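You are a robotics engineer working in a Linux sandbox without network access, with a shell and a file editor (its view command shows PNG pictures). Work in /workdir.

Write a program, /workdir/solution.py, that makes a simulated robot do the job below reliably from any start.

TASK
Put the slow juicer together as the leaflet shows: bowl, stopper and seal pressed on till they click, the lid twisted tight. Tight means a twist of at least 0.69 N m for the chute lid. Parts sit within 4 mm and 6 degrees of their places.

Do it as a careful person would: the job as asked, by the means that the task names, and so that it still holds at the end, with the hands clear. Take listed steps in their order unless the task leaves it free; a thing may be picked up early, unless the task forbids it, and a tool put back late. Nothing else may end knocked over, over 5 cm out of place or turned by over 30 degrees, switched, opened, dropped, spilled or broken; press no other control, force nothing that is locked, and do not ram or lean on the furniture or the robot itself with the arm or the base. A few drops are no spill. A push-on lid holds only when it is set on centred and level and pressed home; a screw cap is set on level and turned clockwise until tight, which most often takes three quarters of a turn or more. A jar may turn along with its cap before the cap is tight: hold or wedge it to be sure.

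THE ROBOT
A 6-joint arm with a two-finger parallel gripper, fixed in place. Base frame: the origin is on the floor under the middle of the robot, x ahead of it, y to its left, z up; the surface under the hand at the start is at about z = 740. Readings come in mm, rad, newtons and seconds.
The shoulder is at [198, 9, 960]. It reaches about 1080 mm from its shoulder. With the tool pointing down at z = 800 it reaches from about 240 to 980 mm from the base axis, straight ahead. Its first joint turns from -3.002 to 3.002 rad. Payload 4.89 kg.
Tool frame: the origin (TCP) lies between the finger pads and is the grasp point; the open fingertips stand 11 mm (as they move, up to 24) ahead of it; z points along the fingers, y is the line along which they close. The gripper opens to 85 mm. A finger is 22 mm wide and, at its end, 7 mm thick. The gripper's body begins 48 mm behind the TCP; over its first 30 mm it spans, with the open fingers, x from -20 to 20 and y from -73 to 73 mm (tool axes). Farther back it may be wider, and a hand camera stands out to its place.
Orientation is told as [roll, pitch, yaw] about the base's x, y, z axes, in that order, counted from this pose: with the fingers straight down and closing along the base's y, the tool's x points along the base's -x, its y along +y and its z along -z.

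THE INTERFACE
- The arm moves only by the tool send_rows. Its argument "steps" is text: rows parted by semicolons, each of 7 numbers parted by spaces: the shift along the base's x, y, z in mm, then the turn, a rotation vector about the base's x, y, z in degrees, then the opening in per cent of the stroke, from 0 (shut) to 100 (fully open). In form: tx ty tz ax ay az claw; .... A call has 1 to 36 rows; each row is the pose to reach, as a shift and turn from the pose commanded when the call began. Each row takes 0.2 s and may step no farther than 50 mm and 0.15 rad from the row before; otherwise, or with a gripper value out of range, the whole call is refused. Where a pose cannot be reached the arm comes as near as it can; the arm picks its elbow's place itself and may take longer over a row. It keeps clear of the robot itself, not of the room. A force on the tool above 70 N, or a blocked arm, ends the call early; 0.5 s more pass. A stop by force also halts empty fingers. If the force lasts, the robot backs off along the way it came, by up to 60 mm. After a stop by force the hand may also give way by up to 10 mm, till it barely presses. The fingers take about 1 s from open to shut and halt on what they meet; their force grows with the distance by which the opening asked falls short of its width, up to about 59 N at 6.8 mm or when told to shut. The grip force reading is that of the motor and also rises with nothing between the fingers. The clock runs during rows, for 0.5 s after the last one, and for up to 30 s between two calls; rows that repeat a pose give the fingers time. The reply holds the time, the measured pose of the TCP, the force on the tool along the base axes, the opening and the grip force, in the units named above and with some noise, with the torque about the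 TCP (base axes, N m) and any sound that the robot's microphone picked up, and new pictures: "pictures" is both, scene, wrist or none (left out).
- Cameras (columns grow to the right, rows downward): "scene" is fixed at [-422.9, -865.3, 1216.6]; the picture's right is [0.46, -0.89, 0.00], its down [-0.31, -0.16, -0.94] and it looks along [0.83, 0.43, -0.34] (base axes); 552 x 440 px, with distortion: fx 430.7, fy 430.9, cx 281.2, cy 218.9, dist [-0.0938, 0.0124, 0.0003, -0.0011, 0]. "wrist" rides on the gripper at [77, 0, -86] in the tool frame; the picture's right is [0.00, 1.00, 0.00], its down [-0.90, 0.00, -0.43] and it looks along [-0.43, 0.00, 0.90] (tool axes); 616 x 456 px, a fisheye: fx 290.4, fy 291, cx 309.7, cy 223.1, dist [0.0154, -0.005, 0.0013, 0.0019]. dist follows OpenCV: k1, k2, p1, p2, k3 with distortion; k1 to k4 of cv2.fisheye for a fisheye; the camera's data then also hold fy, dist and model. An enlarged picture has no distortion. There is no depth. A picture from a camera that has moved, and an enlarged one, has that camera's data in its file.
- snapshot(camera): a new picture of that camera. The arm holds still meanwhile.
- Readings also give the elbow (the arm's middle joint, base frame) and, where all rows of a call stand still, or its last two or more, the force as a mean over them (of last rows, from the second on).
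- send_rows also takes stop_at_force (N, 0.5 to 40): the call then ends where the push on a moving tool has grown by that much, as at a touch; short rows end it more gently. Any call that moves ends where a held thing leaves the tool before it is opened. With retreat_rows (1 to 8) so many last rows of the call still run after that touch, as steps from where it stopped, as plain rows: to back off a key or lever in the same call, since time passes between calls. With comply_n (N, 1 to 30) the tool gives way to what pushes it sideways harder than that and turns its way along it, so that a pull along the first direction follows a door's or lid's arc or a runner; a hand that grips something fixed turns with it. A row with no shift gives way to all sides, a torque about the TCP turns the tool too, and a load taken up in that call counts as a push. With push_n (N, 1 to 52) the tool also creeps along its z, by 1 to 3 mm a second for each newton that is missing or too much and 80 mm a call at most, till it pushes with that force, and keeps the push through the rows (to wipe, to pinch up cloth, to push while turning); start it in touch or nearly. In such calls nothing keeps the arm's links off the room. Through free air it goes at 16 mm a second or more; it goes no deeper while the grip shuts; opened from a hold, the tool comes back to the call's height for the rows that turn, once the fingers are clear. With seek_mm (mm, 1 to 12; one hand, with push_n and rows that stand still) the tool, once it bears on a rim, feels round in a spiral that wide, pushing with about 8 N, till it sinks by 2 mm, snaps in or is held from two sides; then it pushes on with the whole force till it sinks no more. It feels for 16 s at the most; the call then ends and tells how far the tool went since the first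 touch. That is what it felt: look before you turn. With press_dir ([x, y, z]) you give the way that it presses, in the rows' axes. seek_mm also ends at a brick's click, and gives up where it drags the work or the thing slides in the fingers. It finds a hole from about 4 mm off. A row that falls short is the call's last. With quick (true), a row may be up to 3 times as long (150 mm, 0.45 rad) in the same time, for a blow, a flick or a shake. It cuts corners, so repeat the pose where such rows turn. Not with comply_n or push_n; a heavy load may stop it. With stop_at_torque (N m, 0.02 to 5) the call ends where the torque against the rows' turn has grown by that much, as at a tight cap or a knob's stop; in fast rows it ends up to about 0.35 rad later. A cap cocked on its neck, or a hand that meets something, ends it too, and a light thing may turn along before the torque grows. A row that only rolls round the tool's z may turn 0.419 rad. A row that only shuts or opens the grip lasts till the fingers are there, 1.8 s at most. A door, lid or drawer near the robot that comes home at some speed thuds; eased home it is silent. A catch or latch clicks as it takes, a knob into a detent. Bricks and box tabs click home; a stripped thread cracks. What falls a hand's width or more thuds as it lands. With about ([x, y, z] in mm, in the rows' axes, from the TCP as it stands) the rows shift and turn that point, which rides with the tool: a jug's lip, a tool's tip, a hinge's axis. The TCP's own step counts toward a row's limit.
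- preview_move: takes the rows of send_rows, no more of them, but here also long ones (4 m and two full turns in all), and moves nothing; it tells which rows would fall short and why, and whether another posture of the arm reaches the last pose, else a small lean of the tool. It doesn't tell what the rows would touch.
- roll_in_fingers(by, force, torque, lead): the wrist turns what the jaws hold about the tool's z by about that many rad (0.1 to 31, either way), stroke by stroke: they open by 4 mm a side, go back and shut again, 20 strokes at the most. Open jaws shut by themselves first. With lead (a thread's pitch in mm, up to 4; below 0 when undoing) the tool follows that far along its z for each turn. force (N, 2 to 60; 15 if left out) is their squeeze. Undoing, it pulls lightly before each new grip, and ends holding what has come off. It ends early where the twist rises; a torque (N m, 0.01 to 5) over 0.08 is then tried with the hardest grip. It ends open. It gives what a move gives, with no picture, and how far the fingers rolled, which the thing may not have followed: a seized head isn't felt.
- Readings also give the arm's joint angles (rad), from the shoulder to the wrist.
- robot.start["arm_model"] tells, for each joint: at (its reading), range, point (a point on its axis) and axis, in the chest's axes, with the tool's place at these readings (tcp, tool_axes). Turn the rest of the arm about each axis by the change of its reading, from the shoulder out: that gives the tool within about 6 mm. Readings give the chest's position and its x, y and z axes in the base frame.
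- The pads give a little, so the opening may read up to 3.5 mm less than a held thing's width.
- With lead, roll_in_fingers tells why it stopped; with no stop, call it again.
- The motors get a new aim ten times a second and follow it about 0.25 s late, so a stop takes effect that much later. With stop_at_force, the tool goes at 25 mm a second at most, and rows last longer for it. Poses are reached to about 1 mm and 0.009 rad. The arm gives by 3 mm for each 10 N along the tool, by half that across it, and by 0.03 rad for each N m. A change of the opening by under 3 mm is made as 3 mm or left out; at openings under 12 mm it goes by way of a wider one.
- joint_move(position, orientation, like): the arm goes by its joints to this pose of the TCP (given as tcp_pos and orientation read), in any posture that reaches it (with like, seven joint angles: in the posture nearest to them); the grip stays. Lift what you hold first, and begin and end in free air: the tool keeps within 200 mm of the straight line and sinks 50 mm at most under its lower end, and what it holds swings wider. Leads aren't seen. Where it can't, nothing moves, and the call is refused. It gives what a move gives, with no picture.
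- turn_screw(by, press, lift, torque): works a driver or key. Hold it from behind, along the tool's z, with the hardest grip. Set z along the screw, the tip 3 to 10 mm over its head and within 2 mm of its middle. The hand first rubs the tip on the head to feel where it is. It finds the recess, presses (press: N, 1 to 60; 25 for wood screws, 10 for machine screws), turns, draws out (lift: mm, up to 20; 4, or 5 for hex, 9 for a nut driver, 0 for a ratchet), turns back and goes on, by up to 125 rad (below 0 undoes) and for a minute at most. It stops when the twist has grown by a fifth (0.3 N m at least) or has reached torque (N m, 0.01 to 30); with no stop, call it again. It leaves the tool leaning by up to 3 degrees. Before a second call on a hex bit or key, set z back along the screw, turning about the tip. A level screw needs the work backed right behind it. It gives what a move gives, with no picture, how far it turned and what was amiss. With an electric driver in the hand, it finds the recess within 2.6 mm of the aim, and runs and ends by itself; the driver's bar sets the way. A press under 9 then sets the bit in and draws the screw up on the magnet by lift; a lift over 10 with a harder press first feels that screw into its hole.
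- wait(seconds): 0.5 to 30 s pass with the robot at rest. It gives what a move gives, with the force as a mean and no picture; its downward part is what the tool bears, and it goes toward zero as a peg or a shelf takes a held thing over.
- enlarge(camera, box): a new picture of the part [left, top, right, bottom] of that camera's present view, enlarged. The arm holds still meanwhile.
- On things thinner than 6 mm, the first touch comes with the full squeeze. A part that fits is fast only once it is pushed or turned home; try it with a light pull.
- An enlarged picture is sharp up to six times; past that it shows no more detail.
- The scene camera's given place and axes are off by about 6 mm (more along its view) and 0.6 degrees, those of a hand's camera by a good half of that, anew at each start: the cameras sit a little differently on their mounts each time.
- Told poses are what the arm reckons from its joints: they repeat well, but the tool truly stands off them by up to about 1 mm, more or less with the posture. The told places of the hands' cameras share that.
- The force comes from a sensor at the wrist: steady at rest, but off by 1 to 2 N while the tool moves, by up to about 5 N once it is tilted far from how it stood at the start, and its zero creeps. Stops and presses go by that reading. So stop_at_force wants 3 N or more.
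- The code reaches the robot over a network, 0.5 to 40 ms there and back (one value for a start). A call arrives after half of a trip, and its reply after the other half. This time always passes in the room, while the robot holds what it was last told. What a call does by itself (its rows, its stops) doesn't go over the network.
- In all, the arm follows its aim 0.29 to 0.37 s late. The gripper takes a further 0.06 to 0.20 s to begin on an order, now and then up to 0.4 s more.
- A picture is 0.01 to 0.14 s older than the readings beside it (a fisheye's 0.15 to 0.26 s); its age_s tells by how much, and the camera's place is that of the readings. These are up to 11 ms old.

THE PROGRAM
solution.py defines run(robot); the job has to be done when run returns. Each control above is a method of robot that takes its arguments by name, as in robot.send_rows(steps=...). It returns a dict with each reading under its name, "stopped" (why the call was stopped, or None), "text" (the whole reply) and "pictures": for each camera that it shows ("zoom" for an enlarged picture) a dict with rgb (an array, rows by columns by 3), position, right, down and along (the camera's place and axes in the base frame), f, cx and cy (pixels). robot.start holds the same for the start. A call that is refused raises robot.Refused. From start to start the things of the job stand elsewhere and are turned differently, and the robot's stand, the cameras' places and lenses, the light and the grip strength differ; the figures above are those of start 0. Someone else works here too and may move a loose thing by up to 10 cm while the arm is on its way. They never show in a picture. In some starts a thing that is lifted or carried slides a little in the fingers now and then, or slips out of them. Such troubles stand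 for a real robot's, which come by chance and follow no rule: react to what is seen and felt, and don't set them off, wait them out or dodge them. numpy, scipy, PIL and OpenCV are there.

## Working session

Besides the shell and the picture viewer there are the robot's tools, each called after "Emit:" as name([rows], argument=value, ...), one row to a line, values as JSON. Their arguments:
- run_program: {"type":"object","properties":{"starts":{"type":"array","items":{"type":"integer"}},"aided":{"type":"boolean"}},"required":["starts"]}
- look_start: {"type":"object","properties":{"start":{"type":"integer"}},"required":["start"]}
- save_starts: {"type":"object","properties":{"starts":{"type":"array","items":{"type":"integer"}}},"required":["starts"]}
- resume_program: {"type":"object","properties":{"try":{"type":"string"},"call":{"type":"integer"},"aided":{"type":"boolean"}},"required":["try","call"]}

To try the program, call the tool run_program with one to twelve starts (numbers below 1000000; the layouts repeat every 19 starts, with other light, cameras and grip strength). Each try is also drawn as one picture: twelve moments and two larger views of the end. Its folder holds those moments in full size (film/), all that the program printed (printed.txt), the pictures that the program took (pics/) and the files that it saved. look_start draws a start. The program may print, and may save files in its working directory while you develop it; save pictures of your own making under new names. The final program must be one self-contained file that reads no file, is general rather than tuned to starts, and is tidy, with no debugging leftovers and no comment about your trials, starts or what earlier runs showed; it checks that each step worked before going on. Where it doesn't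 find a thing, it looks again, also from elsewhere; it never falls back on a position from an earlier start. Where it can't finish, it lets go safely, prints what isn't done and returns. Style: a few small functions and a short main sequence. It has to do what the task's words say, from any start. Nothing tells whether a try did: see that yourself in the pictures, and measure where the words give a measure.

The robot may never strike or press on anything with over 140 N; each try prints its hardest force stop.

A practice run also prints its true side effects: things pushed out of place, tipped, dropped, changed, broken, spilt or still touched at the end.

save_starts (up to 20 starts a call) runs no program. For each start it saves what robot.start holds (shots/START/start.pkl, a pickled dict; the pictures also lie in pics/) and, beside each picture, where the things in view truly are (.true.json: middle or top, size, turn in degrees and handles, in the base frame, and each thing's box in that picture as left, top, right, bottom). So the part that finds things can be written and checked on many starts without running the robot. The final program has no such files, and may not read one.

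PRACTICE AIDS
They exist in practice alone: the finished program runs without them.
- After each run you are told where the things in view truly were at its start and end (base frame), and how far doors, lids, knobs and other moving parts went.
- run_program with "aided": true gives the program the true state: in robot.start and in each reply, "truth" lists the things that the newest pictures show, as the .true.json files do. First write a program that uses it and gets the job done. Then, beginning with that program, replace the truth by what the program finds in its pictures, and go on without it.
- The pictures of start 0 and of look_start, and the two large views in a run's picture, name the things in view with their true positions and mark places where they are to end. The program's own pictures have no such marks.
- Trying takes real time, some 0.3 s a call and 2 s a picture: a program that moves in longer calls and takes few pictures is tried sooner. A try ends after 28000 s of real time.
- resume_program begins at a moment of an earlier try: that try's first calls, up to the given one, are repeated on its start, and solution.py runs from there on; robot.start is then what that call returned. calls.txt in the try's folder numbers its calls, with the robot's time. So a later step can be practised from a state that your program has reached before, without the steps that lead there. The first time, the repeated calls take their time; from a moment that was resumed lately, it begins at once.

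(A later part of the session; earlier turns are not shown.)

```bash
cd /workdir; cat src/1_vision.py src/2_arm.py
```

```text
"""Assembles the slow juicer in the order of its leaflet.

Every part is found, and measured again in the fingers, by fitting its known
outline to enlarged pictures of the hand camera. Lengths are in mm, angles in
degrees, poses are 4 x 4 matrices.
"""
import copy
import itertools
from collections import namedtuple
from contextlib import suppress
from dataclasses import dataclass

import cv2
import numpy as np
from scipy.optimize import least_squares
from scipy.spatial.transform import Rotation

TABLE = 740.0
X, Y, Z = np.eye(3)


# ---------------------------------------------------------------- geometry

def shift(x=0.0, y=0.0, z=0.0):
    pose = np.eye(4)
    pose[:3, 3] = x, y, z
    return pose


def turn(vector):
    """The pose that turns by a rotation vector given in degrees."""
    pose = np.eye(4)
    pose[:3, :3] = cv2.Rodrigues(np.radians(np.asarray(vector, float)))[0]
    return pose


def turn_of(pose):
    return Rotation.from_matrix(pose[:3, :3]).as_rotvec(degrees=True)


def nudge(six):
    return shift(*six[:3]) @ turn(six[3:])


def raised(pose, height):
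    return shift(z=height) @ pose


def backed(tool, distance):
    """The tool's pose drawn back along its fingers."""
    return tool @ shift(z=-distance)


def carry(pose, points):
    return points @ pose[:3, :3].T + pose[:3, 3]


def unit(vectors):
    return vectors / (np.linalg.norm(vectors, axis=-1, keepdims=True) + 1e-9)


def heading(vector):
    return np.degrees(np.arctan2(vector[1], vector[0]))


def angle_between(a, b):
    return np.degrees(np.arccos(np.clip(unit(a) @ unit(b), -1, 1)))


def tilt_of(pose):
    return angle_between(pose[:3, 2], Z)


def wrap(angle):
    return (angle + 180) % 360 - 180


def grid(*axes):
    return np.stack(np.meshgrid(*axes, indexing="ij"), -1).reshape(-1, len(axes))


def span(half, step):
    return np.arange(-int(half / step), int(half / step) + 1) * step


inv, norm = np.linalg.inv, np.linalg.norm


# ------------------------------------------------------------------ shapes

def ring(radius, z, x=0.0, y=0.0, arc=(0, 360)):
    """Points on a level circle, each with its tangent (n x 6)."""
    count = max(8, int((20 + radius) * (arc[1] - arc[0]) / 360))
    a = np.radians(np.linspace(*arc, count, endpoint=False) + 1)
    return np.c_[x + radius * np.cos(a), y + radius * np.sin(a), z + 0 * a,
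                 -np.sin(a), np.cos(a), 0 * a]


def line(a, b, step=3.0):
    """Points on a straight edge, each with its tangent (n x 6)."""
    a, b = np.array(a, float), np.array(b, float)
    count = max(2, int(norm(b - a) / step))
    steps = (np.arange(count)[:, None] + 0.5) / count
    return np.c_[a + steps * (b - a), np.tile(unit(b - a), (count, 1))]


class Shape:
    """A turned body, given as coloured (radius, height) outlines, with further edges."""

    def __init__(self, *outlines, extra=()):
        self.solid = np.zeros((700, 300), np.uint8)
        self.walls, self.sides, self.patches, corners = [], [], {}, {}
        for colour, numbers in outlines:
            outline = np.reshape(numbers, (-1, 2)).astype(float)
            if colour != "clear":
                cv2.fillPoly(self.solid, [np.int32(outline * 4 + [0, 8])], 1)
            for before, a, b in zip(np.roll(outline, 1, axis=0), outline, np.roll(outline, -1, axis=0)):
                self.walls.append((a, b))
                if a[0] > 0 and angle_between(a - before, b - a) > 35:
                    corners[tuple(a)] = ring(*a)
                if abs(b[1] - a[1]) > 5 and min(a[0], b[0]) > 0:
                    self.sides.append((a, b))
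                if norm(b - a) > 3.5 and max(a[0], b[0]) > 0:
                    self.patches[colour] = np.vstack([*self.patches.get(colour, []), *ring(*(a + b) / 2)[::3, :3]])
        self.solid = cv2.erode(self.solid, np.ones((3, 3), np.uint8))
        self.round = Shape(*outlines) if len(extra) else self
        self.rims = np.vstack([*corners.values(), *extra])
        self.radius, self.height = np.max(self.walls, axis=(0, 1))
        outer = np.vstack([np.linspace(a, b, 2 + int(b[1] - a[1]) // 25) for a, b in self.walls if b[1] > a[1]])
        self.hull = np.vstack([*(ring(*point) for point in np.unique(outer, axis=0)), *extra])[::4, :3]

    def centre(self):
        """The height of its centre of mass."""
        a, b = np.transpose(self.walls, (1, 0, 2))
        r, z = ((a + b) / 2).T
        return np.average(z, weights=r * r * (b - a)[:, 1])

    def on_edge(self, tilt):
        """Its pose on a table at this tilt, with its middle over the origin."""
        sine, cosine = np.sin(np.radians(tilt)), np.cos(np.radians(tilt))
        return shift(-self.height / 2 * sine, 0, np.max(np.dot(self.walls, [sine, -cosine]))) @ turn(tilt * Y)

    def falls_on(self, tilt):
        """Whether it topples on toward upright when it is let go at about this tilt."""
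        heights = [carry(self.on_edge(tilt + more), self.centre() * Z)[2] for more in (-4, 0, 4, 8)]
        return (np.diff(heights) > 0).all()

    def rests(self):
        """The poses in which it can rest on a table, from upright to upside down."""
        corners, centre, tilts = np.array(self.walls)[:, 0], np.array([0, self.centre()]), set()
        outline = cv2.convexHull(np.float32([*corners, *corners * [-1, 1]]))[:, 0]
        for a, b in zip(outline, np.roll(outline, -1, axis=0)):
            if b[1] >= a[1] and 1.5 < (centre - a) @ unit(b - a) < norm(b - a) - 1.5:
                tilts.add(abs(heading(b - a)))
        return [self.on_edge(tilt) for tilt in sorted(tilts)]

    def inside(self, points):
        """Which points, given in the shape's frame, lie in its opaque matter."""
        rows = np.clip(points[..., 2] * 4 + 8, 0, 699).astype(np.int32)
        cols = np.minimum(np.sqrt(points[..., 0] ** 2 + points[..., 1] ** 2) * 4, 299).astype(np.int32)
        return self.solid.take(300 * rows + cols) > 0

    def distance(self, points):
        """How far these points are from its surface; below 0 inside it."""
        a, b = np.transpose(self.walls, (1, 0, 2))
        offset = np.c_[np.hypot(points[:, 0], points[:, 1]), points[:, 2]][:, None] - a
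        share = np.clip((offset * (b - a)).sum(-1) / ((b - a) ** 2).sum(-1), 0, 1)
        apart = norm(offset - share[..., None] * (b - a), axis=-1)[:, a[:, 0] + b[:, 0] > 0].min(axis=1)
        return np.where(self.inside(points), -apart, apart)

    def shows(self, points, eye):
        """Which of these points the body does not hide from the eye."""
        points, rays = np.float32(points), np.float32(unit(eye - points))
        near = norm(np.cross(points - self.height / 2 * Z, rays), axis=1) < np.hypot(self.radius, self.height / 2)
        depth = np.geomspace(0.6, norm(points, axis=1).max(initial=0) + self.radius + self.height, 130, dtype="f4")
        along = points[near].T[..., None] + rays[near].T[..., None] * depth
        near[near] = self.inside(np.moveaxis(along, 0, -1)).any(axis=1)
        return ~near

    def edges(self, eye):
        """The rims and silhouettes that are seen from the eye."""
        found = [self.rims]
        for (r0, z0), (r1, z1) in self.sides:
            cosine = (r0 + (r1 - r0) / (z1 - z0) * (eye[2] - z0)) / (np.hypot(*eye[:2]) + 1e-6)
            for sign in (1, -1) if abs(cosine) < 0.9 else ():
                a = np.arctan2(eye[1], eye[0]) + sign * np.arccos(cosine)
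                way = np.array([np.cos(a), np.sin(a), 0])
                found.append(line(r0 * way + z0 * Z, r1 * way + z1 * Z))
        found = np.vstack(found)
        return found[self.shows(found[:, :3], eye)]


def mat_rings():
    for s, radius in itertools.product((1, -1), (35.85, 37.9)):
        yield ring(radius, 12.9, s * 100.9, arc=(-90 * s - 30, -90 * s + 210))


def mat_edges():
    yield from mat_rings()
    for s in (1, -1):
        for t in (1, -1):
            start = {(1, 1): 0, (-1, 1): 90, (-1, -1): 180, (1, -1): 270}[s, t]
            yield ring(40, 6, s * 103, t * 20, arc=(start, start + 90))
            yield line((s * 20, t * 60, 6), (s * 103, t * 60, 6))
        yield line((s * 143, -20, 6), (s * 143, 20, 6))


def bowl_edges():
    yield from (ring(11.45, 25.3, 84.7), ring(8.55, 25.3, 84.7), line((-96.3, -14, 16.3), (-96.3, 14, 16.3)))
    for s in (1, -1):
        yield line((-94, s * 16.45, 16.3), (-58, s * 16.45, 16.3))
        yield line((58, s * 10.85, 8.6), (76, s * 10.85, 8.6))


def auger_edges():
    """Its two flights; their ends tell its turn best and get the most points."""
    t = np.linspace(0, 1, 50)
    for start, (r0, r1, bulge, z0, z1) in itertools.product(
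            (0, 180), ((29.5, 18, 5.5, 3.9, 40.6), (25.8, 13.45, 8.8, 8.5, 44.2))):
        radius, a = r0 + (r1 - r0) * t + bulge * t * (1 - t), np.radians(start + 457 * t)
        points = np.c_[radius * np.cos(a), radius * np.sin(a), z0 + (z1 - z0) * t]
        yield np.c_[points, unit(np.gradient(points, axis=0))]
    for start, (angle, r0, r1, z, step) in itertools.product(
            (0, 180), ((96, 14.2, 18, 43.8, 0.09), (-1, 26.2, 29.3, 5, 0.2))):
        way = turn((start + angle) * Z)[:3, 0]
        yield line(r0 * way + z * Z, r1 * way + z * Z, step)


MOTOR_BODY = [("red", [0, 8, 57.9, 8, 51, 90, 55.9, 108, 0, 108]),
              ("dark", [0, 108, 55.9, 108, 55.9, 114, 19.5, 114, 19.5, 118, 17, 120.8, 0, 120.8])]
SHAPES = {
    "body": Shape(*MOTOR_BODY),
    "motor": Shape(*MOTOR_BODY, extra=list(mat_rings())),
    "mat": Shape(*MOTOR_BODY, extra=list(mat_edges())),
    "cup": Shape(("dark", [0, 0, 32.6, 0, 33.75, 70, 30.7, 70, 29.7, 4.5, 0, 4.5])),
    "beaker": Shape(("clear", [0, 0, 32.7, 0, 32.8, 4.4, 0, 4.4]),
                    ("clear", [29.7, 4.4, 32.8, 4.4, 33.75, 70, 30.7, 70])),
    "sieve": Shape(("green", [24.5, 0, 26.9, 0, 29.5, 14, 34.8, 14, 34.8, 28, 31.75, 28, 31.75, 18,
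                              26.8, 14, 24.5, 3]), ("white", [0, 0, 24.5, 0, 24.5, 3, 0, 3])),
    "bowl": Shape(("dark", [20.1, 0, 55.9, 0, 55.9, 6, 20.1, 6]),
                  ("clear", [52.9, 6, 55.9, 6, 55.3, 51.1, 53.7, 51.1]), extra=list(bowl_edges())),
    "seal": Shape(("white", [7.1, 0, 23.85, 0, 23.85, 3, 12.95, 3, 12.95, 13.9, 7.1, 13.9])),
    "stopper": Shape(("green", [0, 0, 5, 0, 6.5, 2.3, 6.5, 14, 10.93, 14, 10.93, 26.8, 10.3, 28, 0, 28])),
    "frame": Shape(("dark", [46.1, 52, 51.4, 52, 51.4, 59.8, 47.1, 59.8]),
                   ("dark", [43.6, 0, 51.4, 0, 51.4, 6, 43.6, 6])),
    "basket": Shape(("brown", [41.5, 56.3, 44.6, 56.3, 44.6, 73, 41.5, 73]),
                    ("dark", [32.7, 5.5, 35.5, 5.5, 44.6, 56.3, 41.5, 56.3]),
                    ("brown", [24.5, 0, 34.6, 0, 35.5, 5.5, 24.5, 5.5])),
    "auger": Shape(("brown", [0, 0, 25.6, 0, 25.3, 11, 22.8, 22, 18.8, 33, 13.9, 44, 0, 44]),
                   ("brown", [0, 44, 6.9, 44, 6.65, 59.2, 0, 59.2]), extra=list(auger_edges())),
    "lid": Shape(("dark", [56.8, 0, 60.2, 0, 60.2, 7.4, 56.8, 7.4]),
                 ("clear", [56.8, 7.4, 60.2, 7.4, 60, 40, 57.9, 44, 22, 44, 22, 96, 18.9, 97, 18.9, 40,
                            56.8, 40])),
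    "hopper": Shape(("red", [23, 0, 26, 0, 26, 14, 29, 15, 45.65, 34.1, 45.65, 44, 42.55, 44,
                             42.55, 34.3, 24.85, 16.2, 19.2, 16.2, 19.2, 12, 23, 12])),
    "pusher": Shape(("dark", [0, 0, 17.7, 0, 17.7, 50, 23.35, 50, 23.35, 53.8, 10.95, 53.8, 10.95, 77,
                              13.85, 79.6, 13.8, 87.5, 0, 87.5])),
}


# ---------------------------------------------------------------- pictures

def camera_pose(picture):
    pose = shift(*picture["position"])
    pose[:3, :3] = Rotation.from_matrix(
        np.c_[picture["right"], picture["down"], picture["along"]]).as_matrix()
    return pose


def to_pixels(lens, points):
    """Projects points given in the camera's frame."""
    xy, z = points[..., :2], points[..., 2:]
    if lens.get("model") == "fisheye":
        r = norm(xy, axis=-1, keepdims=True) + 1e-6
        a = np.arctan2(r, z)
        xy = xy / r * a * np.polyval([*lens["dist"][::-1], 1], a * a)
    else:
        xy = xy / np.maximum(z, 1)
        if lens.get("model") == "radial":
            r2 = np.minimum((xy * xy).sum(-1, keepdims=True), 2)
            xy = xy * (1 + lens["dist"][0] * r2 + lens["dist"][1] * r2 * r2)
    return xy * [lens["f"], lens.get("fy", lens["f"])] + [lens["cx"], lens["cy"]]


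def sample(image, pixels, border=cv2.BORDER_CONSTANT):
    where = np.ascontiguousarray(pixels, np.float32)
    return np.concatenate([cv2.remap(image, where[i:i + 30000], None, cv2.INTER_LINEAR,
                                     borderMode=border) for i in range(0, len(where), 30000)])


class View:
    """A picture with its camera; `hand` is the tool's pose and opening at that time."""

    def __init__(self, picture, pose, hand=None):
        self.lens, self.pose, self.hand = picture, pose, hand
        self.blurred, self.masks, self.screens = {}, {}, []
        self.size = np.array(picture["rgb"].shape[1::-1])
        self.unexplained = np.ones(self.size[::-1], np.float32)
        self.tone = cv2.GaussianBlur(np.sqrt(picture["rgb"].astype(np.float32)), (0, 0), 1.1)
        dx, dy = (cv2.Sobel(self.tone, -1, i, 1 - i) / 8 for i in (1, 0))
        power = (dx * dx + dy * dy).sum(-1)
        self.noise = max(np.sqrt(np.percentile(power, 40)), 0.015)
        self.slant = np.dstack([(dx * dx - dy * dy).sum(-1), 2 * (dx * dy).sum(-1)])
        self.slant /= (power + np.float32(3 * self.noise) ** 2)[..., None]

    def pixels(self, points):
        return to_pixels(self.lens, carry(inv(self.pose), points))

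    def spread(self, points, poses):
        """The pixels of a shape's points for each of its poses."""
        local = (inv(self.pose) @ poses).astype(np.float32)
        turned = points.astype(np.float32) @ local[:, :3, :3].transpose(0, 2, 1)
        return to_pixels(self.lens, turned + local[:, None, :3, 3])

    def scale(self, point):
        """Pixels to the mm at this point."""
        return self.lens["f"] / norm(point - self.pose[:3, 3])

    def shows(self, points):
        """Which points lie inside the picture and not behind the hand or a screening part."""
        pixels = self.pixels(points)
        inside = ((pixels > 3) & (pixels < self.size - 4)).all(axis=1)
        for shape, pose in self.screens:
            inside &= shape.shows(carry(inv(pose), points), carry(inv(pose), self.pose[:3, 3]))
        if self.hand is None:
            return inside
        tool, width = self.hand
        steps = np.linspace(0, 1, 40)[:, None, None]
        eye, ends = carry(inv(tool), self.pose[:3, 3]), carry(inv(tool), points)
        ends = eye + (ends - eye) * np.minimum(1, 115 / np.maximum(ends[:, 2:] - eye[2], 1))
        x, y, z = np.abs(eye + steps * (ends - eye) + 200 * Z).transpose(2, 0, 1)
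        back = 200 + tip_reach(width) - z
        outward = y - width / 2
        finger = (back > -2) & (x < 13) & (outward > -1) & (outward < 10 + 0.8 * back)
        links = (back > 36) & (x < 21) & (outward > -1) & (y < 75)
< truncated lines 336-484 >
...m(1, WRIST_SIDE / radius))
    side = np.c_[-np.sin(swing), np.cos(swing), 0 * swing]
    link = unit(np.cross(along, side))
    knuckle = wrist - WRIST_LINK * link
    chord = knuckle - WRIST_SIDE * side - SHOULDER
    length = norm(chord, axis=1, keepdims=True)
    cosine = np.clip((UPPER_ARM ** 2 + length ** 2 - FOREARM ** 2) / (2 * UPPER_ARM * length), -1, 1)
    elbow = SHOULDER + UPPER_ARM * (cosine * chord + np.sqrt(1 - cosine ** 2) * np.cross(chord, side)) / length
    roll = np.degrees(np.arctan2((np.cross(link, ahead) * along).sum(1), (link * ahead).sum(1)))
    margin = np.min([UPPER_ARM + FOREARM - 14 - length[:, 0], length[:, 0] - 230, radius - 290,
                     90 - 100 * np.abs((along * side).sum(1)), 167 - np.abs(roll),
                     3 * (np.degrees(swing) + 105), norm(chord + 200 * Z, axis=1) - 300], axis=0)
    links = [(SHOULDER + 138 * side, elbow + 138 * side, 7, 62), (elbow + 138 * side, elbow, 3, 65),
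             (elbow, SHOULDER + chord, 11, 62), (SHOULDER + chord - 36 * side, knuckle, 5, 60),
             (knuckle - 30 * link, wrist, 4, 50), (wrist - 30 * along, wrist + 130 * along, 7, 42)]
    balls = [np.c_[a + (b - a) * t, np.full(len(tools), r)]
             for a, b, count, r in links for t in np.linspace(0, 1, count)]
    return margin, roll, np.stack(balls, axis=1)


def hand_balls(width):
    """Balls (x, y, z, radius) round the fingers, then the gripper and its camera, in the tool's frame."""
    tip, half = tip_reach(width), width / 2
    balls = [(x, s * (half + 3.5), tip - back, 3.6)
             for s in (1, -1) for x in (-7.5, 0, 7.5) for back in (3.6, 11, 20, 30)]
    balls += [(82, 0, -95, 21), (55, 0, -110, 12), (-46, 0, -92, 20), (-46, 0, -112, 20), (0, 0, -70, 22)]
    for s in (1, -1):
        balls += [(0, s * (half + 14), tip - 48, 16), (0, s * (half / 2 + 36), tip / 2 - 56, 17),
                  (0, s * 55, -70, 18), (0, s * 25, -70, 22)]
    return np.array(balls, float)


class Room:
    """Where the juicer and the parts were last seen, and how much space that leaves."""

    def __init__(self):
        self.motor = self.wood = None
        self.parts = {}
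        self.failed_grasps = []

    def gap(self, points, skip=(), floor=True):
        """Distance from each point to the nearest thing, with or without the table top."""
        gap = points[:, 2] - TABLE * floor
        if self.motor is None:
            return gap - 125
        x, y, z = carry(inv(self.motor), points).T
        walls = np.minimum(x + 408, 470 - y)
        leaflet = np.max([0.88 * (240 - y) + 0.47 * z, z - 268, -113 - x, x - 313], axis=0)
        clutter = np.maximum(540 - x, z - 340)
        mat = np.max([np.abs(x) - 143, np.abs(y) - 60, z - 10], axis=0)
        fork = np.max([np.abs(x + 58) - 9, np.abs(y) - 24, np.abs(z - 117) - 10], axis=0)
        gap = np.min([gap, walls, leaflet, clutter, mat, fork], axis=0)
        things = [("body", self.motor), ("pusher", self.motor @ shift(z=72))]
        things += [(name, pose) for name, pose in self.parts.items() if name not in skip]
        if "bowl" in self.parts and "bowl" not in skip:
            things += [("seal", self.parts["bowl"] @ shift(x, 0, 12)) for x in (-80, 76)]
        for name, pose in things:
            shape, local = SHAPES[name], carry(inv(pose), points)
            near = norm(local - shape.height / 2 * Z, axis=1) < gap + shape.radius + shape.height / 2
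            gap[near] = np.minimum(gap[near], shape.distance(local[near]))
        return gap

    def screens(self, name, spot):
        """The motor and the other parts that may hide something at this spot."""
        return [(SHAPES[other], pose) for other, pose in {"body": self.motor, **self.parts}.items()
                if other != name and norm(pose[:2, 3] - spot[:2]) < 140]

    def spaces(self, tools, balls, skip=(), leeway=0):
        """For tool poses, the space round each ball of hand and arm; very low where out of reach."""
        margin, _, links = arm_posture(tools)
        reached = margin > -leeway
        centres = balls[:, :3] @ tools[:, :3, :3].transpose(0, 2, 1) + tools[:, None, :3, 3]
        hand = np.dstack([centres, np.tile(balls[:, 3], (len(tools), 1))])
        every = np.concatenate([hand, links], axis=1)
        spaces, every = np.full(every.shape[:2], -1000.0), every[reached]
        spaces[reached] = self.gap(every[..., :3].reshape(-1, 3), skip).reshape(every.shape[:2]) - every[..., 3]
        return spaces


def station(tool):
    """The tool's place, its lean (a level rotation vector) and its yaw, counted on as the last joint turns."""
    along = tool[:3, 2]
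    lean = unit(np.cross(-Z, along)) * angle_between(-Z, along)
    yaw = heading(-(turn(-lean) @ tool)[:3, 0])
    about = heading(tool[:3, 3] - SHOULDER) - 12 - arm_posture(tool[None])[1][0]
    return np.r_[tool[:3, 3], lean[:2], about + wrap(yaw - about)]


def leg_length(a, b):
    return max(norm(b[:3] - a[:3]), 6 * norm(b[3:] - a[3:]))


def route(stations, step):
    """Poses about `step` mm apart through the stations, eased at each of them."""
    poses = []
    for a, b in zip(stations, stations[1:]):
        for t in np.linspace(0, 1, int(1.4 * leg_length(a, b) / step) + 2)[1:]:
            at = a + (b - a) * (t - 0.4 * np.sin(2 * np.pi * t) / (2 * np.pi))
            poses.append(shift(*at[:3]) @ turn([*at[3:5], 0]) @ turn(at[5] * Z) @ DOWN)
    return np.array(poses)


def ways(start, goal, loaded):
    """Lists of stations from start to goal, the short ones first; with a load, those that keep it low."""
    def effort(way):
        return sum(leg_length(a, b) * (a[2] + b[2] - 2 * low + (80 if loaded else 500)) for a, b in zip(way, way[1:]))

    def at_height(at, height):
        return np.r_[at[:2], height, at[3:]]

    def lifted(at, height):
        return at_height(at, max(at[2], height))
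    low, dice = min(start[2], goal[2]), np.random.default_rng(0)
    plain, detours = [[start, goal]], []
    for height in np.arange(low + 20, 1300, 20):
        for shares in (0, 1), (0.3, 1), (0.6, 1), (0, 0.7), (0, 0.4), (0.3, 0.7), (0,), (1,):
            plain.append([start, *(lifted(start + share * (goal - start), height) for share in shares), goal])
    for _ in range(400 if loaded and abs(goal[2] - start[2]) < 60 else 0):
        vias = start + np.sort(dice.random(2))[:, None] * (goal - start)
        vias[:, :2] += dice.uniform(0, 130) * (dice.normal(size=2) + dice.normal(size=(2, 2)) / 2)
        height = low + dice.exponential(30)
        plain.append([start, lifted(start, height), *(at_height(via, height) for via in vias),
                      at_height(vias[1], max(height, goal[2])), lifted(goal, height), goal])
    for _ in range(400):
        via = start + dice.random() * (goal - start) + dice.normal(0, [110, 110, 50, 5, 5, 0])
        up, over = (lifted(end, end[2] + dice.exponential(50)) for end in (start, goal))
        detours.append([start, up, lifted(via, dice.uniform(900, 1250)), over, goal])
    return sorted(plain, key=effort) + sorted(detours, key=effort)


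class Mishap(Exception):
    """A step did not go as meant; it is tried again after a fresh look."""


@dataclass
class Load:
    """The part in the fingers."""
    name: str
    pose: np.ndarray            # in the tool's frame
    width: float                # of the fingers when it was taken
    source: np.ndarray          # where it was taken from
    view: View = None           # of how it sits in the fingers
    fit: np.ndarray = None      # of its outline to that view, in the tool's frame


class Hand:
    """Moves the tool, works the fingers and takes pictures."""

    def __init__(self, robot, room):
        self.robot, self.room = robot, room
        self.snaps = self.pops = 0
        self.read(robot.start)
        self.opening = STROKE
        self.lens = robot.start["pictures"]["wrist"]
        self.mount = inv(self.pose) @ camera_pose(self.lens)
        self.correction = np.eye(4)
        self.load = None

    def read(self, reply):
        self.reply, self.width = reply, reply["width"]
        self.snaps += str(reply.get("heard")).count("snap")
        self.pops += str(reply.get("heard")).count("pop")
        self.pose = shift(*reply["tcp_pos"])
        self.pose[:3, :3] = Rotation.from_euler("xyz", reply["orientation"]).as_matrix() @ DOWN[:3, :3]
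        return reply

    def follow(self, poses, **options):
        """Runs through the poses; tells whether it got to the end without a stop that was asked for."""
        for first in range(0, len(poses), 36):
            rows = [[*(pose[:3, 3] - self.pose[:3, 3]), *turn_of(pose @ inv(self.pose)),
                     100 * self.opening / STROKE] for pose in poses[first:first + 36]]
            text = "; ".join(" ".join(f"{value:.2f}" for value in row) for row in rows)
            stopped = self.read(self.robot.send_rows(steps=text, **options))["stopped"] or ""
            if self.load and ("left the tool" in stopped or self.width < min(self.load.width - 2.5, self.opening + 1.5)):
                raise Mishap(f"the {self.let_go()} has left the fingers")
            for note in self.reply:
                if "out of reach" in note or "leant on" in note:
                    raise Mishap(note)
            if stopped and not options and "left the tool" not in stopped:
                raise Mishap("the hand has met something")
            if stopped:
                return False
        return True

    def let_go(self):
        """Notes that the held part is loose again, where the fingers last had it."""
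        load, self.load = self.load, None
        self.room.parts[load.name] = self.pose @ load.pose
        return load.name

    def glide(self, goal, step=25, **options):
        """Goes straight to the goal."""
        for _ in range(2):
            poses = route([station(self.pose), station(goal)], step)
            arrived = self.follow([*poses, poses[-1]], **options)
            if arrived or "left the tool" not in self.reply["stopped"]:
                break
        return arrived

    def settle(self, goal, point=np.zeros(3)):
        """Goes to a goal nearby and works off what this point of the tool falls short by."""
        self.glide(goal, 15)
        for leeway in np.arange(0.45, 0.9, 0.08):
            miss = carry(goal, point) - carry(self.pose, point)
            if norm(miss[:2]) < leeway:
                break
            self.follow([shift(*0.8 * miss) @ self.pose] * 2)

    def rise(self, height, step=15, **options):
        """Goes straight up, or down, from where the tool is."""
        return self.glide(raised(self.pose, height), step, **options)

    def fingers(self, opening):
        self.opening = float(np.clip(opening, 0, STROKE))
        self.follow([self.pose] * 3)

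    def balls(self):
        balls = hand_balls(self.width)
        if self.load:
            points = carry(self.load.pose, SHAPES[self.load.name].hull)
            balls = np.vstack([balls, np.c_[points, np.full(len(points), 3)]])
        return balls

    def clearance(self, way):
        """The least space that a way leaves, but for what is as tight at its two ends."""
        poses, balls = np.array([self.pose, *route(way, 25)]), self.balls()
        away = np.array([norm(poses[:, :2, 3] - end[:2], axis=1) for end in (way[0], way[-1])])
        lowest = (poses[:, 2, :3] @ balls[:, :3].T - balls[:, 3]).min(axis=1) + poses[:, 2, 3] - TABLE
        if (lowest < np.minimum(25 if self.load else 105, 2 * away.min(axis=0) - 20)).any():
            return 0
        if self.load:
            inward = carry(inv(self.room.motor), poses[:, :3, 3])[:, 1]
            if inward.min() < min(-120, inward[0], inward[-1]) - 10:
                return 0
        leeway = max(7, 3 - arm_posture(poses[:1])[0][0])
        space = self.room.spaces(poses, balls, leeway=leeway).min(axis=1)
        excused = (np.maximum(space[[0, -1]], [-40, -5])[:, None] - 3 + away / 4).min(axis=0)
        return space[space < excused].min(initial=99)

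    def plan(self, goal):
        """Stations of a short way to the goal that keeps clear of everything."""
        rated = []
        for way in ways(station(self.pose), station(goal), bool(self.load)):
            rated.append((self.clearance(way), way))
            if rated[-1][0] >= (18 if self.load else 25):
                break
        space, way = max(rated, key=lambda found: found[0])
        if len(rated) > 500: log("tight", space, len(rated), self.pose[:3, 3], goal[:3, 3])
        if space < 6:
            raise Mishap("there is no clear way")
        return way

    def travel(self, goal):
        """Goes to the goal round whatever is in the way."""
        poses = route(self.plan(goal), 28 if self.load else 42)
        if not self.follow([*poses, poses[-1]]):
            raise Mishap("a move was cut short")

    def picture(self, points):
        """An enlarged picture that holds these points."""
        pixels = to_pixels(self.lens, carry(inv(self.pose @ self.mount), points))
        size = np.array(self.lens["rgb"].shape[1::-1])
        low = np.clip(pixels.min(axis=0) - 4, 0, size - 40)
        high = np.clip(pixels.max(axis=0) + 4, low + 39, size - 1)
        picture = self.robot.enlarge(camera="wrist", box=[int(v) for v in (*low, *high)])["pictures"]["zoom"]
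        tool = camera_pose(picture) @ inv(self.mount)
        tool[:3, 3] = self.pose[:3, 3]
        return View(picture, tool @ self.mount @ self.correction, (tool, self.width))

    def picture_round(self, centre, radius):
        across = (self.pose @ self.mount)[:3, :2]
        return self.picture(centre + radius * np.vstack([across.T, -across.T]))

    def face(self, centre, distance, yaw=None, pitch=5, unlike=None):
        """Goes where the camera has a free view of this spot, from another side than the view `unlike`."""
        yaw = heading(centre - SHOULDER) if yaw is None else yaw
        choices = grid(span(180, 20), np.arange(-45, 16, 10), [1, 1.2, 1.45, 1.8])
        sight = turn(-10 * Y)[:3, 2] * distance
        tools = np.array([shift(*centre) @ turn((yaw + a) * Z) @ turn(b * Y) @ DOWN
                          @ shift(*-(self.mount[:3, 3] + c * sight)) for a, b, c in choices])
        eyes = (tools @ self.mount)[:, :3, 3]
        rays = centre + unit(eyes - centre)[:, None] * np.linspace(100, distance, 8)[:, None]
        free = self.room.gap(rays.reshape(-1, 3)).reshape(len(tools), -1).min(axis=1)
        space = self.room.spaces(tools, self.balls()).min(axis=1)
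        cost = (np.abs(choices[:, 0]) / 8 + np.abs(choices[:, 1] - pitch) + 50 * choices[:, 2]
                + 10 * np.maximum(0, 30 - space) + 2 * np.maximum(0, 30 - free))
        if unlike:
            cost += 10 * np.maximum(0, 35 - angle_between(eyes - centre, unlike.pose[:3, 3] - centre))
        self.travel(tools[cost.argmin()])

    def look(self, centre, radius, *viewpoint):
        self.face(centre, *viewpoint)
        return self.picture_round(centre, radius)
```

```bash
cd /workdir; sed -n 330,466p src/1_vision.py; sed -n 1,22p src/2_arm.py; cat src/3_find.py
```

```text
        ends = eye + (ends - eye) * np.minimum(1, 115 / np.maximum(ends[:, 2:] - eye[2], 1))
        x, y, z = np.abs(eye + steps * (ends - eye) + 200 * Z).transpose(2, 0, 1)
        back = 200 + tip_reach(width) - z
        outward = y - width / 2
        finger = (back > -2) & (x < 13) & (outward > -1) & (outward < 10 + 0.8 * back)
        links = (back > 36) & (x < 21) & (outward > -1) & (y < 75)
        return inside & ~(finger | links | ((z < 150) & (x < 22) & (y < 75))).any(axis=0)

    def edges(self, shape, pose):
        edges = shape.edges(carry(inv(pose), self.pose[:3, 3]))
        return edges[self.shows(carry(pose, edges[:, :3]))]

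    def normals(self, edges, pose):
        pixels = self.pixels(carry(pose, edges[:, :3]))
        along = unit(self.pixels(carry(pose, edges[:, :3] + 0.1 * edges[:, 3:])) - pixels)
        return pixels, along[:, ::-1] * [-1, 1]

    def agreement(self, edges, poses, blur):
        """For each pose, how well the picture's edges run along the shape's (up to 1)."""
        if len(edges) < 12:
            return np.zeros(len(poses))
        sigma = round(2 * blur * self.scale(poses[len(poses) // 2, :3, 3])) / 2
        if sigma not in self.blurred:
            self.blurred[sigma] = cv2.GaussianBlur(self.slant, (0, 0), sigma + 0.1)
        n = self.normals(edges, poses[len(poses) // 2])[1]
        wanted = np.c_[n[:, 0] ** 2 - n[:, 1] ** 2, 2 * n[:, 0] * n[:, 1]]
        return (sample(self.blurred[sigma], self.spread(edges[:, :3], poses)) * wanted).sum(-1).mean(-1)

    def match(self, edges, pose, reach):
        """The picture's edge within `reach` mm of each model point: where, and how trusty."""
        pixels, normals = self.normals(edges, pose)
        scale = self.scale(carry(pose, edges[:, :3]).mean(axis=0))
        steps = span(max(2.0, reach * scale) + 1, 0.5)
        across = pixels[:, None] + steps[:, None] * normals[:, None]
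        along = (normals[:, ::-1] * [-1, 1])[:, None]
        tone = sum(sample(self.tone, across + k * along, cv2.BORDER_REPLICATE) for k in (-3, -1, 1, 3))
        slope, steps = norm(tone[:, 2:] - tone[:, :-2], axis=2) / 4, steps[1:-1]
        best = (slope * (1 - 0.5 * (steps / steps[-1]) ** 2))[:, 1:-1].argmax(axis=1) + 1
        a, b, c = (slope[np.arange(len(best)), best + k] for k in (-1, 0, 1))
        offset = steps[best] + 0.25 * np.clip((c - a) / (2 * b - a - c + 1e-6), -2, 2)
        trust = (b >= np.maximum(a, c)) * b ** 2 / (b ** 2 + (4 * self.noise) ** 2)
        return pixels + offset[:, None] * normals, normals * (trust / scale)[:, None]

    def mask(self, colour, wood):
        """Where the picture has this colour, as set against the table's wood."""
        if not self.masks:
            r, g, b = np.moveaxis(np.log((self.tone ** 2 + 2) / wood), 2, 0)
            plain = (r - b < -0.13) & (r - g > -0.42)
            self.masks = {"green": r - g < -0.42, "red": r - g > 0.4,
                          "brown": (r - b > 0.08) & (np.abs(r - g) < 0.4), "dark": plain & (g < 0),
                          "white": plain & (g > -0.1), "clear": plain & (g > -0.3)}
        return self.masks[colour] * self.unexplained

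    def explain(self, points):
        """Keeps the colours of a known thing with these corners from counting for a part."""
        cv2.fillConvexPoly(self.unexplained, cv2.convexHull(np.int32(self.pixels(points).clip(-9999, 9999))), 0)

    def colouring(self, shape, poses, wood):
        """For each pose, how well the shape's colours are found in the picture (up to 1)."""
        pose, hits = poses[len(poses) // 2], [np.zeros((len(poses), 1))]
        eye = carry(inv(pose), self.pose[:3, 3])
        for colour, points in shape.patches.items():
            points = points[shape.shows(points, eye) & self.shows(carry(pose, points))]
            points = points[::1 + len(points) * len(poses) // 600000]
            if len(points):
                hits.append(sample(self.mask(colour, wood), self.spread(points, poses)))
        return np.minimum(1.0, 0.3 + np.hstack(hits).mean(axis=1))

    def likeness(self, shape, poses, blur, wood):
        """A quick rating of many poses that differ only by shifts."""
        edges = shape.edges(carry(inv(poses[len(poses) // 2]), self.pose[:3, 3]))
        return self.agreement(edges[::1 + len(edges) // 110], poses, blur) * self.colouring(shape, poses, wood)

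    def rating(self, shape, pose, wood=None):
        """How well the shape at this pose fits the picture's edges, and its colours if the wood's is given."""
        edges = self.edges(shape, pose)
        whole = len(edges) / len(shape.edges(carry(inv(pose), self.pose[:3, 3])))
        fit = self.agreement(edges, pose[None], 0)[0] * min(1.0, whole / 0.6)
        return fit if wood is None else fit * self.colouring(shape, pose[None], wood)[0]


def tip_reach(width):
    """How far the fingertips stand ahead of the TCP at this opening."""
    return np.interp(width, [0, 22, 42, 68, 85], [23.6, 23.9, 22.2, 17, 11])


def best_of(view, shape, poses, blur):
    """Of these poses, the one that agrees best with the picture."""
    edges = view.edges(shape, poses[len(poses) // 2])
    edges = edges[::1 + len(edges) * len(poses) // 1500000]
    return poses[view.agreement(edges, poses, blur).argmax()]


def best_turned(view, shape, pose, turns, offsets, blur):
    """The best of the pose's turns about the vertical, each shifted by each level offset."""
    upright, best = shift(*pose[:3, 3]), []
    for angle in turns:
        poses = slid(upright @ turn(angle * Z) @ inv(upright) @ pose, offsets)
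        scores = view.agreement(view.edges(shape, poses[len(poses) // 2]), poses, blur)
        best.append((scores.max(), poses[scores.argmax()]))
    return max(best, key=lambda found: found[0])[1]


def slid(pose, offsets):
    """The pose shifted by each of these offsets, level ones or in space."""
    poses = np.tile(pose, (len(offsets), 1, 1))
    poses[:, :len(offsets[0]), 3] += offsets
    return poses


def fit_edges(views, shape, model, size, reaches, poses=None):
    """Fits model(x), which gives the shape's pose for each view, to the views' edges."""
    x = np.zeros(size)
    for reach in reaches:
        seen = []
        for i, (view, pose) in enumerate(zip(views, poses or model(x))):
            edges = view.edges(shape, pose)
            if len(edges) >= 12:
                seen.append((i, edges[:, :3], *view.match(edges, pose, reach)))

        def misses(x):
            trial = model(x)
            off = np.concatenate([((views[i].pixels(carry(trial[i], points)) - found) * weight).sum(1)
                                  for i, points, found, weight in seen] + [[0]]) * 3 / reach
            return np.r_[off / (1 + off * off) ** 0.3, x]
        x, poses = least_squares(misses, x, max_nfev=15).x, None
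    return x


def refine(views, shape, pose, slack, axes=None, reaches=(1.6, 0.9, 0.6, 0.6)):
    """The pose fitted closely; `slack` is its freedom along and about `axes`."""
    axes = shift(*pose[:3, 3]) if axes is None else axes
    inner = inv(axes) @ pose

    def model(x):
        return [axes @ nudge(x * slack) @ inner] * len(views)
    return model(fit_edges(views, shape, model, 6, reaches))[0]


# ------------------------------------------------------- the arm and the room

DOWN = turn(180 * Y)
SHOULDER = np.array([60.0, 0.0, 960.0])
UPPER_ARM, FOREARM, WRIST_SIDE, WRIST_LINK, WRIST_TO_TCP = 425, 392, 134, 100, 242
STROKE = 85.0
FINGER_BALLS = 24


def arm_posture(tools):
    """For tool poses: the margin to the arm's limits, its last joint's angle, balls round its links."""
    ahead, along = -tools[:, :3, 0], tools[:, :3, 2]
    wrist = tools[:, :3, 3] - WRIST_TO_TCP * along
    out = wrist - SHOULDER
    radius = np.hypot(out[:, 0], out[:, 1])
    swing = np.arctan2(out[:, 1], out[:, 0]) - np.arcsin(np.minimum(1, WRIST_SIDE / radius))
    side = np.c_[-np.sin(swing), np.cos(swing), 0 * swing]
    link = unit(np.cross(along, side))
    knuckle = wrist - WRIST_LINK * link
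    chord = knuckle - WRIST_SIDE * side - SHOULDER


# ---------------------------------------------------------- finding the juicer

def spot_motor(picture):
    """Roughly where the red motor with its dark top stands in the scene camera's picture."""
    view = View(picture, camera_pose(picture))
    r, g, b = np.moveaxis(view.tone ** 2 + 2, 2, 0)
    spots = grid(span(1100, 8), span(1100, 8), [TABLE])
    right, ahead = view.pose[:3, 0], unit(view.pose[:3, 2] * [1, 1, 0])

    def share(mask, offsets):
        return sample(mask.astype(np.float32), view.pixels(spots[:, None] + offsets)).mean(axis=1)
    red = share(r > 2.3 * g, [s * right + z * Z - 25 * ahead for s in (-40, 0, 40) for z in (35, 60, 85)])
    dark = share(r < 1.4 * b, [s * right + 114 * Z for s in (-35, 35)])
    likely = spots[np.argsort(-red - dark / 2)[:150]]
    return best_of(view, SHAPES["body"], slid(shift(z=TABLE), likely[:, :2]), 3)


def fit_motor(view, rough):
    """The motor's pose in a view from above: x toward the juice side, y away from its lettering."""
    pose = best_turned(view, SHAPES["mat"], rough, np.arange(0, 180, 3), grid(span(72, 4), span(72, 4)), 3)
    pose = best_turned(view, SHAPES["mat"], pose, span(3, 0.5), grid(span(5, 1), span(5, 1)), 1)
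    lettering = grid(np.r_[-110:-80, 80:100], np.r_[-54:-45], [8])

    def brightness(pose):
        return np.percentile(sample(view.tone, view.pixels(carry(pose, lettering))[None]), 90)
    return max(pose, pose @ turn(180 * Z), key=brightness)


def calibrate(views, pose):
    """Fits both the motor's pose and the camera's seat on the hand to views from all round."""
    seat_slack, pose_slack = np.array([3, 3, 3, 0.4, 0.4, 0.4]), np.array([5, 5, 0, 0, 0, 2])

    def model(x):
        seat, moved = inv(nudge(x[:6] * seat_slack)), pose @ nudge(x[6:] * pose_slack)
        return [view.pose @ seat @ inv(view.pose) @ moved for view in views]

    def alone(view):
        offsets = grid(span(16, 1), span(16, 1))
        rough = best_of(view, SHAPES["mat"], slid(pose, offsets), 1.5)
        return refine([view], SHAPES["mat"], rough, [3, 3, 4, 0.4, 0.4, 1], reaches=(4, 3, 2, 1.5))
    first = fit_edges(views, SHAPES["mat"], model, 12, (2, 2, 1.5), [alone(view) for view in views])
    x = fit_edges(views, SHAPES["motor"], model, 12, (1.2, 0.9, 0.7), model(first))
    return nudge(x[:6] * seat_slack), pose @ nudge(x[6:] * pose_slack)


def overviews(hand):
    """Pictures to spot the motor in: the scene camera's, then the hand's from several places."""
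    yield hand.robot.start["pictures"]["scene"]
    start = heading(hand.pose[:3, 3])
    for swing in (0, 25, 50, 75):
        hand.face(carry(turn((start + swing) * Z), 700 * X + TABLE * Z), 520, pitch=-15)
        for camera in ("wrist", "scene"):
            yield hand.robot.snapshot(camera=camera)["pictures"][camera]


def find_juicer(hand, room):
    """Finds the motor, and measures it and the hand's camera from all round."""
    def fits(view, pose):
        log("motor", view.agreement(view.edges(SHAPES["mat"], pose), pose[None], 0)[0], pose[:3, 3], heading(pose[:3, 0]))
        return view.agreement(view.edges(SHAPES["mat"], pose), pose[None], 1)[0] > 0.15
    for picture in overviews(hand):
        rough = spot_motor(picture)
        with suppress(Mishap):
            view = hand.look(carry(rough, 60 * Z), 190, 400)
            pose = fit_motor(view, rough)
            log("motor1", view.agreement(view.edges(SHAPES["mat"], pose), pose[None], 1)[0], view=view, fit=("mat", pose))
            if fits(view, pose):
                break
    else:
        raise Mishap("the motor is not found")
    room.motor, views = pose, []
    for x, yaw, pitch in ((0, 0, -25), (-120, 0, 5), (120, 0, 5), (0, 80, 5), (0, 150, 5), (0, -100, -15)):
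        hand.face(carry(pose, x * X + 60 * Z), 280, heading(pose[:3, 1]) + yaw, pitch)
        views.append(hand.picture(carry(pose, SHAPES["motor"].hull)))
    hand.correction, room.motor = calibrate(views, pose)
```

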